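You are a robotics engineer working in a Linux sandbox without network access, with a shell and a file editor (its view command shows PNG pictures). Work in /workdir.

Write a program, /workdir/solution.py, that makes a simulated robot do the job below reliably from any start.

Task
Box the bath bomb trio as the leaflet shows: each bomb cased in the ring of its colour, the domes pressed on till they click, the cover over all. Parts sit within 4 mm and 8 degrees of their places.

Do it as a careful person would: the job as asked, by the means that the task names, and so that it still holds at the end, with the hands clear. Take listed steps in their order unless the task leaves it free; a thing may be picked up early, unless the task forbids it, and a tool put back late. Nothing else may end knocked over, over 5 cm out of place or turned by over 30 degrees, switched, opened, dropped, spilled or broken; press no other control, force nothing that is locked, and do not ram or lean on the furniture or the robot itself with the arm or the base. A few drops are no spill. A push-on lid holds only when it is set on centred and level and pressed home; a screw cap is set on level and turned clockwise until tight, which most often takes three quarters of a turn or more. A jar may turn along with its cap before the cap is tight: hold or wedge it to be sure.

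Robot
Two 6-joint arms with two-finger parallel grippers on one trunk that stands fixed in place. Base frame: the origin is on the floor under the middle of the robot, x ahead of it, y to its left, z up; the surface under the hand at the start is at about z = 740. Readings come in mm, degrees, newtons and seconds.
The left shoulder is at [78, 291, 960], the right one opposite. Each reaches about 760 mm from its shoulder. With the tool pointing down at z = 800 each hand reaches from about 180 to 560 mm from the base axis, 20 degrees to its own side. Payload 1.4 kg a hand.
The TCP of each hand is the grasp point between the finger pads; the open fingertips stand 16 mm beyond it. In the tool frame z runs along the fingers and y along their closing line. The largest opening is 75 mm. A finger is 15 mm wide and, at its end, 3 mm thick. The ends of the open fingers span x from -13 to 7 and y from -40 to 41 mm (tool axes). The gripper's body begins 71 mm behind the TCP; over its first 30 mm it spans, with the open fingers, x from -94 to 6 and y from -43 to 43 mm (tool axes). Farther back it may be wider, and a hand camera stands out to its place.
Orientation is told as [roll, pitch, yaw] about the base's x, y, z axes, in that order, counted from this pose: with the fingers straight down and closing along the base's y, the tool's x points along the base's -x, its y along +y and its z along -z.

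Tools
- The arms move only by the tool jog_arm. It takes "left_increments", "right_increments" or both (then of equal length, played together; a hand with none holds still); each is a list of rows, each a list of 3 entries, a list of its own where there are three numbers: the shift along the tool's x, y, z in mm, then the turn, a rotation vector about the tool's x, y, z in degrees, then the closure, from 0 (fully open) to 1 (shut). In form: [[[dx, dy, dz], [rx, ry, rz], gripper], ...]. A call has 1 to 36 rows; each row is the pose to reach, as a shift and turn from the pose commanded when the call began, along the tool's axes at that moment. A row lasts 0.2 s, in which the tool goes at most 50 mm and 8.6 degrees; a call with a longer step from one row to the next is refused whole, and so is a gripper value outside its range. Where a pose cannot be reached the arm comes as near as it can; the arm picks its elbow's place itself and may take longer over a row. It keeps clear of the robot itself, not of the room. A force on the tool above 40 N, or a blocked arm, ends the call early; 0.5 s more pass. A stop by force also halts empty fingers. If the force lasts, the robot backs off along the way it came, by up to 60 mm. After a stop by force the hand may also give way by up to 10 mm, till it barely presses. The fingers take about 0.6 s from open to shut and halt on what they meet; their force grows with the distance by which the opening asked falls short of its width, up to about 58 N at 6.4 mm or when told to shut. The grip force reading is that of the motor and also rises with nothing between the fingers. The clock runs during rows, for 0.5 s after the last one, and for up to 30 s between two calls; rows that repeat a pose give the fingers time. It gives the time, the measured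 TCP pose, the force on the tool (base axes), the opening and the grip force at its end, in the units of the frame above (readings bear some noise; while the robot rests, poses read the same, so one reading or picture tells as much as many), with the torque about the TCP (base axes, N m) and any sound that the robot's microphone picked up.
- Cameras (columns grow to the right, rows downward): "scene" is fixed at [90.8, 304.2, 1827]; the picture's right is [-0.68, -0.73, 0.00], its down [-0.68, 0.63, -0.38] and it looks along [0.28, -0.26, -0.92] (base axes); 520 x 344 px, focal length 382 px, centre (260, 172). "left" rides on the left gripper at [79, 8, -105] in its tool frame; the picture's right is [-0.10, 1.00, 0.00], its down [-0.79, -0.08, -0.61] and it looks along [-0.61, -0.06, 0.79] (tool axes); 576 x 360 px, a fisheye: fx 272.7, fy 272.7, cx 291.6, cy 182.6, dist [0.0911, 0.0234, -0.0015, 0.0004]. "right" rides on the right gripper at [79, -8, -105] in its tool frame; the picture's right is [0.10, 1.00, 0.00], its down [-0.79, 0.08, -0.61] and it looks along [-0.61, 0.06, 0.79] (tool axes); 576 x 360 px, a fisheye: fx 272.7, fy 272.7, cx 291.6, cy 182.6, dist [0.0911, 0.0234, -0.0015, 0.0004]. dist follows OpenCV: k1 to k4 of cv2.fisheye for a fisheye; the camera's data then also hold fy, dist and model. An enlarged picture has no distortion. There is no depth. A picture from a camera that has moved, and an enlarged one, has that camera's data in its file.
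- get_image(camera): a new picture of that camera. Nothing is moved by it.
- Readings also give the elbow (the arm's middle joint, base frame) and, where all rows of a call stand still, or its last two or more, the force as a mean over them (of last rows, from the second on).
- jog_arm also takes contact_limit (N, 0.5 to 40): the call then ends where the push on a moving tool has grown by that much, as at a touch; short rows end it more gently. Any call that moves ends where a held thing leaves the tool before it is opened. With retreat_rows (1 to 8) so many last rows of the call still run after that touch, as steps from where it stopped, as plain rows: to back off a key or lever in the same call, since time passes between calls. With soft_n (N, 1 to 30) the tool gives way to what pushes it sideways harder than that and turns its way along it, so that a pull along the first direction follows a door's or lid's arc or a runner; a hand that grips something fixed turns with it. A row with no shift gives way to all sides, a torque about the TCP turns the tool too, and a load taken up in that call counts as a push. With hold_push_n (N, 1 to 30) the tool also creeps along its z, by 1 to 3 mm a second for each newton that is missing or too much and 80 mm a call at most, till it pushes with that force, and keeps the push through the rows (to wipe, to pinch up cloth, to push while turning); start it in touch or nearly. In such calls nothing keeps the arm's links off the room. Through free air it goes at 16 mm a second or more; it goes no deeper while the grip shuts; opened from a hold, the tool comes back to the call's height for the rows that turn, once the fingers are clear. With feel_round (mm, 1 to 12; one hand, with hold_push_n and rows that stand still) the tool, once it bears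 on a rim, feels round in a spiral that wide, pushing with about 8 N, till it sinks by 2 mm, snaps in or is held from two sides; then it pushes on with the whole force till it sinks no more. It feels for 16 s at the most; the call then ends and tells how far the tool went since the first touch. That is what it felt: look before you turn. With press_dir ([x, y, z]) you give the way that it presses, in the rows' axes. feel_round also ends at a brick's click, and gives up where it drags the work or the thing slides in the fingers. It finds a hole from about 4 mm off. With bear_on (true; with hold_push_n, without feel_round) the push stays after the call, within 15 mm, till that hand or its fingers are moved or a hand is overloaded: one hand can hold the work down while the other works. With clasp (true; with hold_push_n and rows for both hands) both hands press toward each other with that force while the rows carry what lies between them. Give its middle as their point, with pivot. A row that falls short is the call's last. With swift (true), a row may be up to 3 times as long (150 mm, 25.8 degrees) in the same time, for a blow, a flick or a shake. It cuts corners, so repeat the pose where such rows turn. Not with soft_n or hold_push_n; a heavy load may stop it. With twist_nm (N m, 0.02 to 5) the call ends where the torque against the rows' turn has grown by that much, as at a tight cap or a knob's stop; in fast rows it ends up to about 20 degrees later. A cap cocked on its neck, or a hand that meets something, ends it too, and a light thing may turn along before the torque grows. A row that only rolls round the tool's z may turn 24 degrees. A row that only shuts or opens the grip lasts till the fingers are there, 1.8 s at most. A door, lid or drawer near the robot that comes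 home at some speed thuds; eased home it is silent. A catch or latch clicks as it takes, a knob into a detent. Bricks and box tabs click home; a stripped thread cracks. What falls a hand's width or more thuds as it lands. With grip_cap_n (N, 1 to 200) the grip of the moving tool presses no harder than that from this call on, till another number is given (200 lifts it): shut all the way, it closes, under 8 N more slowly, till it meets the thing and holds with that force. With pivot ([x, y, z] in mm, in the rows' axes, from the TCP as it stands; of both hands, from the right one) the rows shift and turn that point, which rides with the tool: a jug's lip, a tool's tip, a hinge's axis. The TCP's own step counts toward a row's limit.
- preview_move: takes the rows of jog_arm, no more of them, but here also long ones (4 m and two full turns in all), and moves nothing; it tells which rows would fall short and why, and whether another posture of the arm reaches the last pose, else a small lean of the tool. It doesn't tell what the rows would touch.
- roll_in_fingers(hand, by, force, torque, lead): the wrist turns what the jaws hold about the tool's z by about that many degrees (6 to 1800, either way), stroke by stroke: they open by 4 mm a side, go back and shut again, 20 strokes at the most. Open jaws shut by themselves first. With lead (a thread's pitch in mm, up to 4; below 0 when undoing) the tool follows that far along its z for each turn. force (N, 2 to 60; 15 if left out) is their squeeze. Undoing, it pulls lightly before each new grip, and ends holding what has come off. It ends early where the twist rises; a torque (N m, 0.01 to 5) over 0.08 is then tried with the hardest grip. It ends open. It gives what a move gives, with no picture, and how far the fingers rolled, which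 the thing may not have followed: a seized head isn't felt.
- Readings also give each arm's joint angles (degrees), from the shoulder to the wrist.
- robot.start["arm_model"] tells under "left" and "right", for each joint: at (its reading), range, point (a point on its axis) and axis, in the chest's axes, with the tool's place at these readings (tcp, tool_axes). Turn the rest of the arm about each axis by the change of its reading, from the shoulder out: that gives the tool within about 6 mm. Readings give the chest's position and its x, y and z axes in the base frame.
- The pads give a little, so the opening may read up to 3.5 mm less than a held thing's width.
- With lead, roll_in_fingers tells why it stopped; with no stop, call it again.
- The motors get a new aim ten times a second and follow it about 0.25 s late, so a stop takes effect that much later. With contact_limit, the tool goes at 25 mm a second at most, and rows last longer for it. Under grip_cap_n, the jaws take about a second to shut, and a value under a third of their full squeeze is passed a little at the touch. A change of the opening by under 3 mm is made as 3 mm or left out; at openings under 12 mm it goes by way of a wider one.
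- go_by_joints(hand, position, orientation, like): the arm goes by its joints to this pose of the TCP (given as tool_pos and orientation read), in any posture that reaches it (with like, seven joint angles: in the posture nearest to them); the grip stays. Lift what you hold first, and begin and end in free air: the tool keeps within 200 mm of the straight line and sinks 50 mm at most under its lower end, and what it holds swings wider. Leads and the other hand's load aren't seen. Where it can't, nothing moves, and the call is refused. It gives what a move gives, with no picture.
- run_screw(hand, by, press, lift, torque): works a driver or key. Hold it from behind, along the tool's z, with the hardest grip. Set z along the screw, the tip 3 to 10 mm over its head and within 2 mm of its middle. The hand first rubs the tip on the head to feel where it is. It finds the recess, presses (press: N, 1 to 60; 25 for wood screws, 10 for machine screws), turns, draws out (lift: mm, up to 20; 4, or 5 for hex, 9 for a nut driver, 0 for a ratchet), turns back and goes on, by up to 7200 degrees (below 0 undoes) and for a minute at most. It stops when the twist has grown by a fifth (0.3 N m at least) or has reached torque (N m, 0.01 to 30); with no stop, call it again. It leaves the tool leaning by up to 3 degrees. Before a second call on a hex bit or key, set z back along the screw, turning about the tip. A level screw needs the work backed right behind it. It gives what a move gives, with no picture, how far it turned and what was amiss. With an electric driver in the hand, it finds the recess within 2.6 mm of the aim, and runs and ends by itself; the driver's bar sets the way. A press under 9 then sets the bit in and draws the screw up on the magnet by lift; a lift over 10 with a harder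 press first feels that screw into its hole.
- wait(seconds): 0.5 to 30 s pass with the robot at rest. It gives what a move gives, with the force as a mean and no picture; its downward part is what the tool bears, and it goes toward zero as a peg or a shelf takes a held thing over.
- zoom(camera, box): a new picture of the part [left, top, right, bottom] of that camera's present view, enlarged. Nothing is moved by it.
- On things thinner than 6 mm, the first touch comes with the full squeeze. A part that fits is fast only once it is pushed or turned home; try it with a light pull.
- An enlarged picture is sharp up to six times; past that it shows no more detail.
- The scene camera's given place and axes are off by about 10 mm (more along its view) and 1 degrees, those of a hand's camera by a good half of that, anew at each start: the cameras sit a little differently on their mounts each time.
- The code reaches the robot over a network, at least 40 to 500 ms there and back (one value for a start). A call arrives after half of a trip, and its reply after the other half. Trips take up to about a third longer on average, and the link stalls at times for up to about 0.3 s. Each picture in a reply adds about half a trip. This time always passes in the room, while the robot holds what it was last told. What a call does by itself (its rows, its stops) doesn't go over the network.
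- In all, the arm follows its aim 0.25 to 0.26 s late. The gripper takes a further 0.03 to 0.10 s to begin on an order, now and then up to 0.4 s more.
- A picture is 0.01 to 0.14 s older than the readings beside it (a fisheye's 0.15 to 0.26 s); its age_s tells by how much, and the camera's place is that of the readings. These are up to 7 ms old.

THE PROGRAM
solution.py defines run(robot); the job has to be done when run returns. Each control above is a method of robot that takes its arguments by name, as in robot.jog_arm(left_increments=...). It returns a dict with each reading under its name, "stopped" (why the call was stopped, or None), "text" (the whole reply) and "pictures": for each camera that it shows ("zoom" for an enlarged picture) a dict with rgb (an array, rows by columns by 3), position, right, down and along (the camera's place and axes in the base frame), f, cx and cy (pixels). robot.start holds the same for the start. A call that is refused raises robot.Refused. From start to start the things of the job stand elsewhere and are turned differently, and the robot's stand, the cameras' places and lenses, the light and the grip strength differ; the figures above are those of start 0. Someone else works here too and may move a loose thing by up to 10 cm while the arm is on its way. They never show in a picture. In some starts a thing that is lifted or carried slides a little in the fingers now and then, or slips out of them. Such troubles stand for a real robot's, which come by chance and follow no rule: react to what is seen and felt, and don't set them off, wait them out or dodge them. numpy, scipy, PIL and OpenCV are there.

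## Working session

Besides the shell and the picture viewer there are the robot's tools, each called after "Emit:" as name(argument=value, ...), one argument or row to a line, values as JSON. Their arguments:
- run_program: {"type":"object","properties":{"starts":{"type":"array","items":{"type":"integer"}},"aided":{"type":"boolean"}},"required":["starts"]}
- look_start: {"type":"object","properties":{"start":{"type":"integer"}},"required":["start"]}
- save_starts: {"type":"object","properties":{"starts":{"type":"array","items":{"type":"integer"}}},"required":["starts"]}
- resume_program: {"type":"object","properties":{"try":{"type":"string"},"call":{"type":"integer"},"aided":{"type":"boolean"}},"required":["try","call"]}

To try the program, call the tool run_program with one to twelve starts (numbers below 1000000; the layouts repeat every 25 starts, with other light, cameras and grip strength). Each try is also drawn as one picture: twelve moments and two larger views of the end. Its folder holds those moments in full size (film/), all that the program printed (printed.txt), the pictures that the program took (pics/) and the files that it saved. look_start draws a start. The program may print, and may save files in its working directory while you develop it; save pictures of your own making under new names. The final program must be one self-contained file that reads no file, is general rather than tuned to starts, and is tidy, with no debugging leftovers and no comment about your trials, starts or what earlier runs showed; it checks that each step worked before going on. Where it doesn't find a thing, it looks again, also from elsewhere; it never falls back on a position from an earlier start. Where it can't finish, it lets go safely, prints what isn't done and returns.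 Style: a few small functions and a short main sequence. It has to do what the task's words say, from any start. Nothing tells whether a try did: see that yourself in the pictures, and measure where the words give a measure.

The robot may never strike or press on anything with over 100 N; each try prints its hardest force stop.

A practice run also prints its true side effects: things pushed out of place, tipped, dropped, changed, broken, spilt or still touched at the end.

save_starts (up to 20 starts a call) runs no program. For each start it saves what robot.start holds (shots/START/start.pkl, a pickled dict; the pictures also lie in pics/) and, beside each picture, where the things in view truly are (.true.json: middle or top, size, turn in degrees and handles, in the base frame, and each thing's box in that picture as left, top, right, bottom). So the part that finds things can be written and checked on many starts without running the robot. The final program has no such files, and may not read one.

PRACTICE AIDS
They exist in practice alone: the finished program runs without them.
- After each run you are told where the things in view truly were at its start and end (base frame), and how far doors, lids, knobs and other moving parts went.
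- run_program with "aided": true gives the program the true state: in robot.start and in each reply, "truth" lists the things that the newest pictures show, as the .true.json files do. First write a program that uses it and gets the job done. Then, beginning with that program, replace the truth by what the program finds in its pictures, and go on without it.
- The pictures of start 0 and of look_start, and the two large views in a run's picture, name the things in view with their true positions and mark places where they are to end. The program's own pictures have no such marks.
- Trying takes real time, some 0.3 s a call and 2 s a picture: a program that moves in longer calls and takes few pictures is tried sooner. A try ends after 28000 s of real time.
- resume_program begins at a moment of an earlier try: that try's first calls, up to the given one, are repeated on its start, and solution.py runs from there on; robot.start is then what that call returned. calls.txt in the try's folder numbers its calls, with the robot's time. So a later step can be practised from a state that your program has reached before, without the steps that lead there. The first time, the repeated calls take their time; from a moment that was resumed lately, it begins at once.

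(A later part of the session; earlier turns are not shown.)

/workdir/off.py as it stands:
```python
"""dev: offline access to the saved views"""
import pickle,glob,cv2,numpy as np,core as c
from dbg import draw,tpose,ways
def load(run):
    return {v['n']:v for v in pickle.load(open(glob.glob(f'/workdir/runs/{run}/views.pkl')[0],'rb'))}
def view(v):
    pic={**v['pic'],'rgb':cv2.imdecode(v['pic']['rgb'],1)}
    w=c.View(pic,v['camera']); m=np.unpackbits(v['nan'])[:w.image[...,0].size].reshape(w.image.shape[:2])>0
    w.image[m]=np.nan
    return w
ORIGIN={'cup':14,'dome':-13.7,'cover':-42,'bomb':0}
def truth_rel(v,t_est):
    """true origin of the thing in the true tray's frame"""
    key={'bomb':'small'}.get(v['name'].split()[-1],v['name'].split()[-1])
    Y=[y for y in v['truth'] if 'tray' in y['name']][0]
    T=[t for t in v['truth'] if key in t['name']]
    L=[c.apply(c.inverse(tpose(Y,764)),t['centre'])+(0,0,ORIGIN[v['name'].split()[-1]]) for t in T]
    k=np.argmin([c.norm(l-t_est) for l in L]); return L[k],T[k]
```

Emit:
run_program(
  starts=[22],
)

```text
start 22: the program ran to its end; ended at 403 s after 410 calls; force stops 0; side effects: none; picture: runs/027_start22/film.png
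truly, at the start (base frame, mm): gift tray middle [549.0, -60.0, 755.0], turned -90.0 degrees; case cup middle [633.0, 128.0, 760.0], turned 8.0 degrees; small bath bomb middle [418.0, 235.0, 768.0], turned 89.0 degrees; case cup middle [564.0, 259.0, 760.0], turned -141.0 degrees; small bath bomb middle [589.0, 397.0, 762.0], turned -6.0 degrees; case cup middle [407.0, 306.0, 760.0], turned 30.0 degrees; small bath bomb middle [466.0, -102.0, 768.0], turned 114.0 degrees; ribboned cover middle [599.0, -296.0, 788.0], turned -96.0 degrees; case dome middle [406.0, -222.0, 762.0], turned -95.0 degrees; case dome middle [525.0, -503.0, 760.0], turned -159.0 degrees; case dome middle [392.0, -417.0, 762.0], turned -64.0 degrees; bath bomb board middle [499.0, -60.0, 747.0], turned -90.0 degrees
truly, at the end (base frame, mm): gift tray middle [549.0, -60.0, 755.0], turned -90.0 degrees; case cup middle [633.0, 128.0, 760.0], turned 8.0 degrees; small bath bomb middle [418.0, 235.0, 768.0], turned 89.0 degrees; case cup middle [564.0, 259.0, 760.0], turned -141.0 degrees; small bath bomb middle [589.0, 397.0, 762.0], turned -6.0 degrees; case cup middle [407.0, 306.0, 760.0], turned 30.0 degrees; small bath bomb middle [466.0, -102.0, 768.0], turned 114.0 degrees; ribboned cover middle [599.0, -296.0, 788.0], turned -96.0 degrees; case dome middle [406.0, -222.0, 762.0], turned -95.0 degrees; case dome middle [525.0, -503.0, 760.0], turned -159.0 degrees; case dome middle [392.0, -417.0, 762.0], turned -64.0 degrees; bath bomb board middle [499.0, -60.0, 747.0], turned -90.0 degrees; bath bomb leaflet middle [814.0, -146.0, 873.0], turned -79.0 degrees
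time: 7.4
left_tool_pos: [249.3, 450.0, 1002.7]
left_orientation: [0.4, -0.6, 0.0]
left_force: [-1.5, -1.0, -0.5]
left_ft_torque: [0.02, 0.03, 0.0]
left_opening: 75.0
left_grasp_force: 0.0
left_joint angles: [-32.7, 0.6, 0.0, 98.7, 80.0, 90.0, -32.7]
left_elbow: [79.2, 312.1, 1224.0]
right_tool_pos: [400.4, -301.2, 950.3]
right_orientation: [-0.1, -0.1, -0.1]
right_force: [0.0, -0.9, -1.0]
right_ft_torque: [-0.03, -0.02, -0.04]
right_opening: 75.0
right_grasp_force: 0.1
right_joint angles: [-0.2, 25.1, 0.0, 80.6, 74.2, 90.1, 0.0]
right_elbow: [192.0, -299.9, 1199.1]
right joints allow a turn about the tool's z of: [120.0, -120.0]
chest position: [0.0, 0.1, 960.0]
chest axes: [[1.0, 0.0, 0.0], [0.0, 1.0, 0.0], [0.0, 0.0, 1.0]]
dict_keys(['stopped', 'text', 'time', 'left_tool_pos', 'left_orientation', 'left_force', 'left_ft_torque', 'left_opening', 'left_grasp_force', 'left_joint angles', 'left_elbow', 'right_tool_pos', 'right_orientation', 'right_force', 'right_ft_torque', 'right_opening', 'right_grasp_force', 'right_joint angles', 'right_elbow', "right joints allow a turn about the tool's z of", 'chest position', 'chest axes', 'pictures'])
0.04 [-1.13  3.40 -1.20  0.01 -0.20  3.50]
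0.06 [ 0.31 11.35 -0.50 -0.16 -0.21  5.90]
0.004 [-2.50  3.46 -1.97 -0.30 -0.60 -0.00]
0 [ 0.04  0.31  0.50  0.10  0.10  0.10]
```

```bash
cd /workdir; cat > t26.py <<'EOF'
import glob,re,sys,numpy as np
np.set_printoptions(suppress=True,linewidth=200,precision=2,floatmode='fixed',sign=' ')
for d in sorted(glob.glob(f'runs/{sys.argv[1]}_*')):
    R={'l':[],'r':[]}; arm='l'
    for l in open(d+'/log.txt'):
        if ' PLAN ' in l: arm=l.split()[2]
        m=re.search(r'step \[(.*?)\] got \[(.*?)\]',l)
        if m: R[arm].append([np.array(g.split(),float) for g in m.groups()])
    for arm,X in R.items():
        if len(X)<10: continue
        X=np.array(X); o=''
        for j,n in enumerate(('sh','w4','w5','w6')):
            s,g=X[:,0,j],X[:,1,j]
            for sg in (1,-1):
                k=(s*sg>0.1)&(abs(s)<1.5)
                if k.sum()>2: e=(g-s)[k]*sg; o+=' %s%s n%2d %5.2f±%.2f'%(n,'+' if sg>0 else '-',k.sum(),np.median(e),1.48*np.median(abs(e-np.median(e))))
        print(d[9:],arm,o)
EOF
python3 t26.py 023
```

```text
start0 l  sh- n 3 -0.10±0.01 w4- n21 -0.11±0.27 w5+ n 6 -0.08±0.08 w5- n 7 -0.04±0.19
start0 r  sh+ n 5 -0.08±0.18 sh- n37 -0.18±0.09 w4+ n30  0.04±0.24 w4- n56 -0.15±0.45 w5+ n47 -0.36±0.13 w5- n53 -0.12±0.13 w6- n 3 -0.38±0.03
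start12 l  sh+ n12 -0.07±0.17 sh- n141 -0.22±0.10 w4+ n27 -0.19±0.10 w4- n128 -0.10±0.24 w5+ n48  0.03±0.09 w5- n89 -0.13±0.13
start12 r  sh- n42 -0.18±0.11 w4+ n15 -0.04±0.27 w4- n52 -0.19±0.25 w5+ n21  0.14±0.18 w5- n25  0.24±0.18
start21 l  sh+ n 3 -0.10±0.07 sh- n19 -0.21±0.10 w4+ n14  0.10±0.27 w4- n30 -0.05±0.19 w5+ n20  0.15±0.15 w5- n29  0.21±0.13
start21 r  w4- n 4 -0.29±0.07 w5- n11 -0.52±0.55
start22 l  sh+ n 3 -0.24±0.09 sh- n70 -0.24±0.13 w4+ n15  0.18±0.31 w4- n30  0.12±0.26 w5+ n25 -0.13±0.13 w5- n30 -0.06±0.11
start22 r  sh+ n11  0.43±0.21 sh- n186 -0.30±0.34 w4+ n34  0.39±0.27 w4- n240 -0.61±0.33 w5+ n83  0.06±0.12 w5- n88  0.09±0.16
start5 l  sh+ n 6 -0.09±0.19 sh- n22 -0.31±0.15 w4+ n 3  0.00±0.13 w4- n29 -0.18±0.21 w5+ n13 -0.05±0.15 w5- n11 -0.10±0.16
start5 r  sh+ n12  0.04±0.36 sh- n35 -0.25±0.16 w4+ n43  0.10±0.30 w4- n27  0.39±0.21 w5+ n32  0.11±0.14 w5- n39  0.17±0.19
```

```bash
cd /workdir; grep -v 'iden_\|settle' runs/023_start12/log.txt | cut -c1-150 | awk '$1>=185 && $1<=300' ; grep -v 'iden_\|settle' runs/023_start12/log.txt | cut -c1-150 | awk '$1>=1578'
```

```text
 185     58 meas_cup 0.84 (547.2 100.0 785.1|0.2 -0.1) d(0.0 0.0 -0.0) op49.3 T(549, 108, 770) t0 rel(-68.0 0.0)
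 185     59 read_tray 1.00 (549.1 30.7 763.3|-0.2 0.0|-89.9) d(1.0 0.2 -0.7)  T(549, 40, 755) t0 y-90
 195     60 meas_cup 0.84 (549.7 98.6 786.0|-0.5 0.2) d(0.0 -0.0 -0.0) op49.3 T(552, 107, 771) t1 rel(-67.0 3.0)
 195     61 read_tray 1.00 (548.4 30.6 763.6|-0.1 0.0|-89.9) d(1.1 -0.5 -0.4)  T(549, 40, 755) t0 y-90
 195   over [ 1.4 -0.   4.4  0. ]
 197   sunk [-0.4  0.9 -1.   0.1]
 197   ENTER cup True
 197   release at (-68.3 -0.6 16.8|0.1 0.1)
 203     62 meas_cup 0.90 (549.6 99.4 780.1|0.0 -0.0) d(1.6 0.0 -0.7)  T(550, 108, 766) t0 rel(-68.0 1.0)
 203     63 read_tray 1.00 (548.7 31.5 763.8|-0.0 -0.0|-89.8) d(0.2 -0.2 -0.2)  T(549, 40, 755) t0 y-90
 203  SEAT cup (0.1 1.1 0.2|0.0 0.1) True
 203 BOX cup purple call 138 cpu 24
 203 
 203  PLAN l r397 lean20 swing0 c0.2 w52 -> l r557 lean20 swing-30 c0.4 w52 
 210     64 meas_cup 0.87 (434.0 439.4 776.0|0.2 -0.5) d(1.4 -2.3 -1.4)  T(431, 444, 760) t0
 212     65 meas_cup 0.88 (434.0 439.4 775.3|0.2 -0.4) d(-0.0 -0.0 -0.7)  T(431, 444, 760) t0
 218     66 meas_cup 0.89 (434.1 439.5 775.2|0.1 -0.4) d(0.1 0.0 -0.1)  T(431, 444, 760) t0
 224     67 meas_cup 0.88 (434.3 438.6 774.8|0.2 -0.5) d(-0.1 -0.9 -0.4)  T(431, 444, 760) t0
 229     68 meas_cup 0.76 (433.3 438.2 806.0|0.8 -0.1) d(-2.2 0.3 1.5) op49.1 T(432, 444, 789) t0
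 238     69 meas_cup 0.79 (546.3 33.0 824.5|0.7 -0.4) d(-0.1 0.0 0.1) op49.1 T(548, 39, 808) t0 rel(1.0 -1.0)
 238     70 read_tray 1.00 (548.9 31.6 764.3|-0.3 0.4|-89.9) d(0.1 -0.0 0.3)  T(549, 40, 755) t0 y-90
 241     71 meas_cup 0.83 (545.8 33.2 795.0|0.4 -0.1) d(0.0 -0.0 -0.0) op49.1 T(547, 39, 779) t0 rel(1.0 -2.0)
 241     72 read_tray 1.00 (548.6 31.9 764.0|-0.1 0.3|-89.9) d(-0.2 -0.3 -0.0)  T(549, 40, 755) t0 y-90
 244     73 meas_cup 0.81 (547.5 32.3 785.1|0.3 0.1) d(0.0 0.0 -0.0) op49.1 T(549, 38, 770) t1 rel(2.0 0.0)
 244     74 read_tray 1.00 (549.0 32.5 763.4|-0.1 0.2|-89.8) d(-0.8 0.1 -0.6)  T(549, 40, 755) t0 y-90
 246     75 meas_cup 0.79 (549.6 31.5 785.7|-0.2 0.2) d(0.0 -0.0 -0.0) op49.1 T(551, 37, 770) t1 rel(3.0 2.0)
 246     76 read_tray 1.00 (549.1 31.9 763.8|-0.1 0.3|-89.8) d(-0.2 0.2 -0.2)  T(549, 40, 755) t0 y-90
 249     77 meas_cup 0.80 (550.2 31.5 786.6|-0.3 0.2) d(-0.1 0.0 0.0) op49.1 T(551, 37, 771) t1 rel(3.0 2.0)
 249     78 read_tray 1.00 (549.1 32.3 763.9|-0.1 0.2|-89.8) d(-0.6 0.2 -0.1)  T(549, 40, 755) t0 y-90
 249   over [ 1.1 -0.8  4.7  0.2]
 251   sunk [ 0.6 -1.3  3.7  0.2]
 251   ENTER cup True
 251   release at (0.9 0.6 21.7|-0.0 -0.1)
 257     79 meas_cup 0.97 (549.6 31.5 782.0|-4.5 6.2) d(-0.6 0.4 -3.6)  T(551, 38, 768) t8 rel(2.0 2.0)
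 257     80 read_tray 1.00 (549.2 31.8 764.3|-0.0 0.2|-89.8) d(-0.1 0.3 0.3)  T(549, 40, 755) t0 y-90
 257  SEAT cup (0.3 0.4 1.7|-6.0 -4.4) False
 257  TROUBLE the cup doesn't sit right
 261 
 261  PLAN l r558 lean25 swing-62 c1.9 w52 -> l r557 lean25 swing-45 c2.7 w52 
 266     81 meas_cup 0.96 (551.6 32.5 781.6|-4.3 6.4) d(-1.1 2.3 -0.2)  T(551, 38, 768) t8 rel(2.0 2.0)
 269     82 meas_cup 0.94 (551.3 32.1 780.8|-4.3 6.4) d(0.4 -0.4 -0.8)  T(551, 38, 768) t8 rel(2.0 2.0)
 283     83 meas_cup 0.79 (551.2 31.9 780.6|-4.3 6.4) d(0.1 -0.1 -0.2)  T(551, 38, 768) t8 rel(2.0 2.0)
 288     84 meas_cup 0.70 (551.1 35.1 810.8|-2.6 5.5) d(-3.2 -0.5 1.9) op48.6 T(550, 38, 796) t7 rel(2.0 1.0)
 295     85 meas_cup 0.83 (546.2 32.9 824.9|0.8 -0.4) d(0.1 0.0 -0.1) op48.6 T(547, 38, 809) t0 rel(2.0 -2.0)
 295     86 read_tray 1.00 (549.3 31.5 764.2|-0.0 0.3|-89.8) d(0.2 0.4 0.2)  T(549, 40, 755) t0 y-90
 298     87 meas_cup 0.81 (545.2 33.2 793.4|1.1 -0.1) d(-0.0 -0.0 0.0) op48.6 T(545, 38, 778) t1 rel(2.0 -4.0)
 298     88 read_tray 1.00 (550.0 32.2 764.0|0.1 0.3|-89.8) d(-0.5 1.1 -0.0)  T(549, 40, 755) t0 y-90
 300     89 meas_cup 0.85 (546.7 32.9 782.8|0.5 0.0) d(0.1 0.0 -0.1) op48.6 T(547, 38, 768) t1 rel(2.0 -2.0)
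 300     90 read_tray 1.00 (549.2 31.7 763.4|0.0 0.2|-89.8) d(0.0 0.3 -0.6)  T(549, 40, 755) t0 y-90
1578    374 meas_cover 0.85 (550.3 30.8 829.4|-0.6 0.2|-90.1) d(0.2 0.4 -0.1) op71.3 T(546, 31, 893) t1 y-90 rel(5.9 -5.1)
1578    375 read_tray 0.18 (556.1 35.5 759.3|0.3 -1.6|-91.4) d(-3.8 7.2 -4.7)  T(551, 37, 755) t0 y-89
1578  TROUBLE the tray isn't seen where it was
1585   release at (-1.7 3.6 -28.7|3.5 0.3)
1591 
1591  PLAN l r559 lean45 swing-60 c10.3 w20 -> l r557 lean45 swing-61 c8.9 w20 
1601    376 meas_cover 0.87 (554.0 33.7 734.9|0.7 -2.2|-89.4) d(-0.3 1.5 -0.3)  T(552, 31, 800) t3 y-89 rel(6.0 -0.1)
1603    377 meas_cover 0.72 (553.0 31.1 735.0|0.7 -2.0|-89.3) d(2.6 -1.0 0.1)  T(552, 31, 800) t3 y-89 rel(6.0 -0.1)
1613    378 meas_cover 0.65 (554.3 35.6 737.0|0.2 -0.9|-88.5) d(-4.5 1.3 1.9)  T(552, 31, 800) t3 y-89 rel(6.0 -0.1)
1625    379 meas_cover 0.56 (554.9 30.7 734.5|0.2 -2.4|-88.2) d(5.0 0.5 -2.4)  T(552, 31, 800) t3 y-89 rel(6.0 -0.1)
1629    380 meas_cover 0.69 (553.6 36.0 736.1|0.6 -1.5|-88.7) d(-5.4 -1.1 1.4)  T(552, 31, 800) t3 y-89 rel(6.0 -0.1)
1639    381 meas_cover 0.63 (549.9 33.5 761.0|1.1 -2.0|-89.2) d(3.1 -0.9 -0.7) op19.8 T(549, 31, 826) t3 y-89 rel(5.9 -3.1)
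1642    STOPPED stopped in row 8 (left hand): the held thing left the tool; the commanded pose is now the measured one
1642  TROUBLE stopped in row 8 (left hand): the held thing left the tool; the commanded pose is now the measured one
1652 END cpu 96
```

```bash
cd /workdir; grep -v 'iden_\|settle' runs/023_start5/log.txt | cut -c1-150 | awk '$1>=655 && $1<=740'; grep -h 'meas.* op' runs/02[0-3]*/log.txt | awk '{s=$0; sub(/.*d\(/,"",s); split(s,a,/[ )]/); if (a[1]^2+a[2]^2+a[3]^2>9) print}' | cut -c1-140
```

```text
 666    142 meas_purplebomb 0.94 (541.0 -84.2 787.9|-0.7 0.2) d(-0.1 -0.0 -0.0) op43.9 T(538, -87, 788) t20 rel(-1.0 -1.0)
 666    143 read_tray 1.00 (541.9 -85.8 764.3|-0.2 0.1|-89.7) d(-0.0 0.0 0.3)  T(539, -88, 755) t0 y-90
 680    144 meas_purplebomb 0.92 (543.4 -86.0 790.9|-1.2 0.9) d(-0.1 -0.0 0.0) op43.9 T(540, -90, 791) t21 rel(2.0 1.0)
 680    145 read_tray 1.00 (542.6 -84.9 763.9|-0.2 0.1|-89.6) d(-0.9 0.8 -0.1)  T(539, -88, 755) t0 y-90
 680   over [ 0.8 -1.1  2.  -0.1]
 683   sunk [ 0.3 -1.1  1.3 -0.2]
 683   ENTER purple bomb True
 683   release at (0.5 0.6 26.2|-0.9 -1.0)
 689    146 meas_purplebomb 0.90 (541.8 -86.4 774.2|-1.0 0.9) d(-0.7 -0.7 -16.0)  T(540, -89, 774) t21 rel(1.0 1.0)
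 689    147 read_tray 1.00 (541.5 -86.1 763.2|0.0 0.0|-89.7) d(0.2 -0.4 -0.8)  T(539, -88, 755) t0 y-90
 689  SEAT purple bomb (0.3 0.3 -3.0|-0.9 -1.0) False
 689  TROUBLE the purple bomb doesn't sit right
 695 
 695  PLAN r r527 lean20 swing60 c1.2 w44 -> r r527 lean25 swing45 c1.9 w44 
 708    148 meas_purplebomb 0.79 (544.0 -91.7 777.2|-1.0 0.9) d(-5.3 -2.4 2.1)  T(540, -89, 774) t21 rel(1.0 1.0)
 711    149 meas_purplebomb 0.86 (544.0 -91.7 775.9|-1.0 0.9) d(0.0 -0.0 -1.2)  T(540, -89, 774) t21 rel(1.0 1.0)
 726    150 meas_purplebomb 0.88 (544.2 -91.7 775.1|-1.0 0.9) d(-0.0 -0.2 -0.8)  T(540, -89, 774) t21 rel(1.0 1.0)
 729    151 meas_purplebomb 0.88 (543.9 -92.1 775.2|-1.0 0.9) d(-0.4 0.3 0.0)  T(540, -89, 774) t21 rel(1.0 1.0)
 734    152 meas_purplebomb 0.91 (540.7 -94.0 800.3|-0.3 1.1) d(0.1 -0.2 0.0) op43.9 T(536, -91, 799) t21 rel(3.0 -3.0)
 671    159 meas_dome 0.99 (285.3 -258.0 792.0|1.8 0.8) d(-2.9 0.3 4.0) op52.7 T(284, -247, 799) t1
 506    128 meas_dome 0.87 (328.1 -164.0 772.3|-1.8 -0.8) d(4.5 0.1 -3.7) op54.6 T(327, -164, 792) t0
 521    132 meas_dome 0.77 (419.0 -4.9 800.7|1.6 1.4) d(-4.4 -0.5 4.2) op56.8 T(423, -1, 817) t2 rel(-65.8 2.0)
 587    146 meas_dome 0.78 (308.7 -263.0 773.2|-2.8 1.4) d(5.4 1.1 -4.6) op54.6 T(308, -259, 792) t1
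 601    150 meas_dome 0.80 (358.0 -35.0 800.5|1.2 0.7) d(-4.8 0.1 3.4) op57.3 T(361, -31, 817) t1 rel(3.1 1.8)
 669    164 meas_dome 0.75 (352.0 -370.9 776.8|-1.9 2.4) d(4.7 0.7 -3.9) op55.2 T(352, -363, 793) t0
 684    168 meas_dome 0.89 (297.1 -61.6 800.6|1.5 0.8) d(-3.9 -0.2 3.6) op58.0 T(301, -59, 817) t1 rel(69.3 0.7)
1045    232 meas_cover 0.91 (359.0 -32.6 821.6|0.4 0.2|24.3) d(-0.1 0.1 -3.3) op19.7 T(364, -29, 867) t0 y-155 rel(-0.5 1.3)
 288     84 meas_cup 0.70 (551.1 35.1 810.8|-2.6 5.5) d(-3.2 -0.5 1.9) op48.6 T(550, 38, 796) t7 rel(2.0 1.0)
 664    163 meas_dome 0.86 (422.7 -33.6 770.2|-1.7 0.7) d(4.6 -0.2 -4.0) op55.0 T(421, -24, 790) t0
 674    167 meas_dome 0.77 (544.6 104.9 800.1|2.1 -2.3) d(-5.0 0.4 5.1) op57.6 T(546, 110, 815) t3 rel(-72.0 -3.0)
 754    183 meas_dome 0.66 (503.4 -261.0 771.1|-4.5 -0.4) d(4.2 0.7 -6.2) op52.8 T(501, -254, 786) t3
 764    185 meas_dome 0.63 (554.1 37.3 822.8|-2.3 0.7) d(5.5 -1.2 -3.4) op52.8 T(550, 40, 842) t3 rel(-2.0 1.0)
 768    187 meas_dome 0.65 (546.6 26.1 806.0|1.8 -1.1) d(-5.5 1.2 3.5) op52.8 T(547, 33, 822) t1 rel(5.0 -2.0)
 900    210 meas_dome 0.74 (471.3 -344.4 773.0|-1.6 0.5) d(6.3 0.7 -3.5) op55.4 T(464, -340, 792) t0
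 915    214 meas_dome 0.88 (544.2 -40.1 796.3|2.4 0.6) d(-4.7 0.4 2.8) op58.1 T(545, -33, 812) t2 rel(71.0 -4.0)
1003    238 meas_dome 0.68 (472.5 -347.5 774.5|-1.7 1.6) d(6.4 -0.3 -3.8) op54.1 T(466, -342, 794) t1
1017    242 meas_dome 0.87 (543.0 -42.8 798.3|0.3 -0.9) d(-7.0 -0.2 4.8) op56.8 T(543, -36, 814) t1 rel(74.0 -6.0)
1103    259 meas_cover 0.84 (546.4 28.2 819.4|0.8 0.9|-89.8) d(-0.0 2.9 -0.9) op71.3 T(542, 34, 867) t2 y-90 rel(4.0 -7.0)
1519    359 meas_cover 0.73 (551.1 32.3 819.5|-0.8 -0.2|-89.3) d(0.2 0.5 -6.3) op19.4 T(550, 36, 866) t2 y-89 rel(1.0 -2.0)
1639    381 meas_cover 0.63 (549.9 33.5 761.0|1.1 -2.0|-89.2) d(3.1 -0.9 -0.7) op19.8 T(549, 31, 826) t3 y-89 rel(5.9 -3.1)
 523    143 meas_dome 0.78 (285.2 -102.7 772.7|-1.2 1.7) d(4.5 -1.8 -4.5) op54.8 T(282, -94, 793) t0
 534    147 meas_dome 0.70 (309.6 32.5 800.7|2.7 0.3) d(-3.3 0.3 3.2) op57.3 T(302, 39, 817) t2 rel(-72.0 2.0)
 906    159 meas_dome 0.72 (399.9 -225.2 770.7|-0.9 0.2) d(5.9 -0.1 -3.5) op54.1 T(406, -223, 790) t0
 922    163 meas_dome 0.86 (525.0 -3.8 790.0|1.6 -0.4) d(-5.8 -0.3 4.1) op56.8 T(541, 3, 805) t2 rel(-63.0 -7.0)
 865    178 meas_dome 0.75 (484.5 -273.4 769.5|-0.7 0.1) d(5.8 0.1 -3.5) op55.6 T(472, -279, 790) t1
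 884    184 meas_dome 0.86 (540.2 -22.1 786.8|0.4 1.3) d(-6.0 -0.5 4.0) op58.0 T(539, -24, 803) t1 rel(-64.0 0.0)
 976    198 meas_dome 0.78 (405.6 -361.8 770.5|-0.7 1.1) d(5.4 1.1 -3.9) op55.4 T(393, -365, 790) t1
1042    204 meas_dome 0.77 (403.5 -362.5 771.6|-1.2 0.3) d(5.7 1.7 -4.1) op55.1 T(391, -366, 792) t0
1127    211 meas_dome 0.77 (398.3 -366.3 772.4|2.3 1.7) d(4.9 1.2 -3.2) op55.4 T(388, -367, 792) t1
1200    217 meas_dome 0.74 (395.6 -362.3 768.9|-0.1 1.5) d(5.5 0.1 -4.0) op55.6 T(384, -363, 789) t0
1260    222 meas_dome 0.81 (391.5 -359.4 769.5|-0.6 -1.4) d(5.2 0.2 -3.7) op55.9 T(381, -363, 789) t1
1316    228 meas_dome 0.81 (387.5 -362.9 771.1|-0.8 0.1) d(5.0 1.4 -3.1) op54.9 T(376, -367, 791) t0
1380    234 meas_dome 0.76 (381.9 -369.2 770.7|1.3 1.6) d(5.2 0.6 -3.3) op55.4 T(371, -369, 790) t0
1446    239 meas_dome 0.80 (379.8 -363.0 771.5|-0.6 1.2) d(5.3 -0.3 -3.9) op55.4 T(367, -365, 791) t0
```

```bash
cd /workdir; cat t20.py; python3 t20.py 2>&1 | tail -70
```

```text
from off import *
import sys
def ol(gain):
    return lambda e:[(C,k*gain) for C,k in c.tray_outline(e)]
for run in sys.argv[1:]:
    V=load(run)
    for n,v in V.items():
        if v['name']=='tray' and n-1 in V and V[n-1]['name']=='cover' and V[n-1]['who']=='measure':
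            w=view(v); cov=V[n-1]['P']
            m=cv2.dilate(np.uint8(c.tint(np.log(w.image),'ribbon',.2)>.2),np.ones((7,7)))>0; w.image[m]=np.nan
            Y=[y for y in v['truth'] if 'tray' in y['name']][0]; T=[y for y in v['truth'] if 'cover' in y['name']][0]
            tr=c.apply(c.inverse(tpose(Y,764)),T['centre'])-(0,0,42)
            o='%s %d h%d t%d cov%.2f'%(run[-2:],n,tr[2]+12,T['tilt'],V[n-1]['g'])
            for g,P in ((v['g'],v['P']),c.locate(w,ol(2.5),v['guess'],c.BOX,9),c.fit(w,ol(2.5),v['guess'],(2,2,2,.5,.5,.5),(3,2,1.5,1,1))):
                rel=c.inverse(P)@cov; mid=c.apply(rel,(0,0,42))-(0,0,42)
                o+=' | %.2f %s'%(g,(mid-tr).round(1))
            print(o)
```

```bash
cd /workdir; python3 t20.py 023_start0 023_start12 022_start0 021_start0 2>&1 | cut -d'|' -f1,3 | column -c 200 | tail -70
```

```text
bash: column: command not found
```

```bash
cd /workdir; python3 t20.py 023_start0 023_start12 022_start0 021_start0 2>&1 | cut -d'|' -f1,3 | paste - - | tail -70
```

```text
t0 184 h79 t1 cov0.82 | 1.00 [-1.2  0.  -4.6] 	t0 186 h63 t0 cov0.80 | 1.00 [-0.8  0.2 -4.8] 
t0 188 h33 t0 cov0.84 | 0.95 [-0.5  0.1 -4.5] 	t0 190 h18 t0 cov0.91 | 0.96 [-0.3  0.3 -3.8] 
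t0 192 h19 t2 cov0.84 | 0.89 [-0.8 -0.8 -4. ] 	t0 194 h18 t1 cov0.87 | 0.97 [-1.2 -0.4 -3.9] 
t0 200 h77 t1 cov0.84 | 0.97 [-0.4 -0.2 -4.3] 	t0 202 h62 t0 cov0.81 | 0.99 [-0.8 -0.6 -4.1] 
t0 204 h32 t0 cov0.84 | 0.92 [-1.  -0.  -4.7] 	t0 206 h17 t1 cov0.88 | 0.96 [-1.  -0.3 -4.1] 
t0 213 h75 t1 cov0.87 | 0.99 [-1.   0.3 -3.6] 	t0 215 h61 t0 cov0.83 | 1.00 [-0.5  0.3 -4.1] 
t0 217 h32 t0 cov0.82 | 0.96 [-0.5  0.1 -3.7] 	t0 219 h18 t1 cov0.85 | 0.97 [-1.1 -0.2 -4.3] 
t0 221 h18 t0 cov0.83 | 0.98 [-1.2  0.  -3.5] 	t0 223 h20 t2 cov0.82 | 0.88 [-0.2 -0.2 -4.2] 
t0 225 h19 t0 cov0.82 | 0.92 [-0.4 -0.3 -3.7] 	t0 233 h73 t0 cov0.91 | 0.98 [-0.5 -0.4 -3.8] 
t0 235 h64 t0 cov0.92 | 1.00 [-0.2  0.5 -3.9] 	t0 237 h32 t0 cov0.90 | 0.94 [-0.  -0.2 -3.6] 
t0 239 h17 t0 cov0.92 | 0.97 [-0.4 -0.4 -4. ] 	t0 241 h18 t0 cov0.90 | 0.84 [ 0.7 -0.1 -0.8] 
t0 248 h76 t0 cov0.90 | 0.99 [-0.3 -0.1 -4.3] 	t0 250 h63 t0 cov0.90 | 0.99 [-0.4  0.1 -4.6] 
t0 252 h32 t0 cov0.89 | 0.96 [-0.3 -0.4 -4.2] 	t0 254 h17 t1 cov0.90 | 0.86 [-0.2 -0.1 -4. ] 
t0 256 h17 t2 cov0.89 | 0.78 [ 1.6 -0.6 -0. ] 	t0 263 h78 t0 cov0.90 | 0.98 [-0.5 -0.5 -4.2] 
t0 265 h63 t0 cov0.87 | 0.99 [-0.5  0.2 -4.3] 	t0 267 h33 t0 cov0.83 | 0.95 [-0.5 -0.5 -4.1] 
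t0 269 h18 t0 cov0.85 | 0.97 [-1.1 -0.3 -4.5] 	t0 271 h18 t0 cov0.86 | 0.86 [ 0.4 -0.8 -1. ] 
t0 273 h19 t2 cov0.91 | 0.80 [-0.3 -0.3  0.2] 	t0 275 h15 t1 cov0.90 | 0.73 [ 0.5 -0.6  0.1] 
t0 277 h11 t1 cov0.86 | 0.87 [17.9  1.2 -0.5] 	t0 279 h12 t0 cov0.87 | 0.82 [-0.5  0.3 -3.2] 
t0 281 h19 t0 cov0.87 | 0.88 [ 0.   0.4 -4.3] 	t0 283 h18 t1 cov0.88 | 0.85 [ 1.2  0.3 -2.7] 
t0 285 h13 t1 cov0.88 | 0.73 [13.4 -0.3 -0.5] 	t0 292 h75 t0 cov0.91 | 0.84 [27.6 -0.3 -4.5] 
12 260 h73 t2 cov0.84 | 0.74 [-0.   4.3 -6. ] 	12 262 h59 t2 cov0.84 | 1.00 [-0.9  4.6 -5.7] 
12 264 h37 t1 cov0.86 | 0.91 [-1.2  4.2 -5.7] 	12 266 h17 t2 cov0.85 | 0.94 [-0.8  3.1 -5.1] 
12 268 h19 t1 cov0.86 | 0.97 [-0.5  3.3 -5.6] 	12 270 h19 t1 cov0.86 | 0.98 [-0.6  3.2 -5.1] 
12 272 h20 t1 cov0.86 | 0.96 [-0.7  3.4 -5.9] 	12 274 h14 t1 cov0.85 | 0.95 [-0.8  3.5 -5.7] 
12 276 h0 t0 cov0.89 | 0.92 [ 0.1 -0.1 -4.3] 	12 284 h75 t1 cov0.84 | 1.00 [ 0.3  3.2 -6.3] 
12 286 h58 t2 cov0.84 | 0.98 [ 0.1  2.2 -5.9] 	12 288 h31 t1 cov0.87 | 0.95 [ 0.3  2.6 -5.9] 
12 290 h17 t1 cov0.87 | 0.95 [ 0.2  2.6 -5.8] 	12 292 h18 t1 cov0.88 | 0.98 [ 0.5  2.5 -4.9] 
12 294 h17 t1 cov0.88 | 0.97 [-0.1  1.8 -4.9] 	12 296 h16 t1 cov0.88 | 0.95 [-0.1  1.8 -5.2] 
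12 298 h14 t1 cov0.87 | 0.96 [-0.1  1.8 -5.2] 	12 300 h0 t0 cov0.97 | 0.92 [-0.3  0.5 -4.4] 
12 307 h81 t0 cov0.85 | 0.90 [ 0.2  3.6 -6.1] 	12 309 h60 t2 cov0.84 | 1.00 [-0.1  3.6 -5.8] 
12 311 h33 t1 cov0.84 | 1.00 [-0.1  2.1 -5.1] 	12 313 h19 t1 cov0.85 | 0.96 [ 0.6  2.7 -5.5] 
12 315 h19 t1 cov0.87 | 0.99 [ 1.   2.7 -4.9] 	12 317 h19 t0 cov0.87 | 1.00 [ 0.5  2.4 -5.1] 
12 319 h13 t0 cov0.87 | 0.96 [ 0.6  2.1 -5.6] 	12 321 h0 t0 cov0.95 | 0.93 [-0.2 -0.3 -4. ] 
12 328 h78 t1 cov0.75 | 0.76 [-3.6 -0.4  3.1] 	12 336 h87 t1 cov0.85 | 1.00 [ 0.1  3.  -6.7] 
12 338 h59 t2 cov0.85 | 1.00 [ 0.2  2.2 -5.5] 	12 340 h29 t1 cov0.88 | 1.00 [ 0.7  1.7 -5.4] 
12 342 h16 t1 cov0.88 | 0.95 [ 0.5  2.2 -5.4] 	12 344 h15 t0 cov0.88 | 0.99 [ 0.3  2.3 -5.2] 
12 346 h15 t0 cov0.88 | 1.00 [ 0.4  2.1 -5.4] 	12 348 h18 t1 cov0.87 | 0.96 [-0.   2.2 -5.1] 
12 350 h13 t0 cov0.88 | 0.96 [ 0.6  1.9 -5.6] 	12 352 h0 t0 cov0.96 | 0.92 [-0.3 -0.3 -4.4] 
12 360 h72 t2 cov0.73 | 0.70 [-2.2 -0.3 -1.4] 	12 362 h78 t3 cov0.73 | 0.62 [-1.7 -0.4  0.5] 
12 364 h53 t4 cov0.74 | 0.68 [  0.7  -3.8 -14.2] 	12 366 h39 t5 cov0.74 | 0.73 [-11.9   0.4 -10.3] 
12 375 h99 t1 cov0.85 | 0.24 [ -4.7  -0.8 -17.1] 	Traceback (most recent call last):
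  File "/workdir/t20.py", line 6, in <module>	    V=load(run)
  File "/workdir/off.py", line 5, in load	    return {v['n']:v for v in pickle.load(open(glob.glob(f'/workdir/runs/{run}/views.pkl')[0],'rb'))}
                                               ~~~~~~~~~~~~~~~~~~~~~~~~~~~~~~~~~~~~~~~~~~~^^^	IndexError: list index out of range
```

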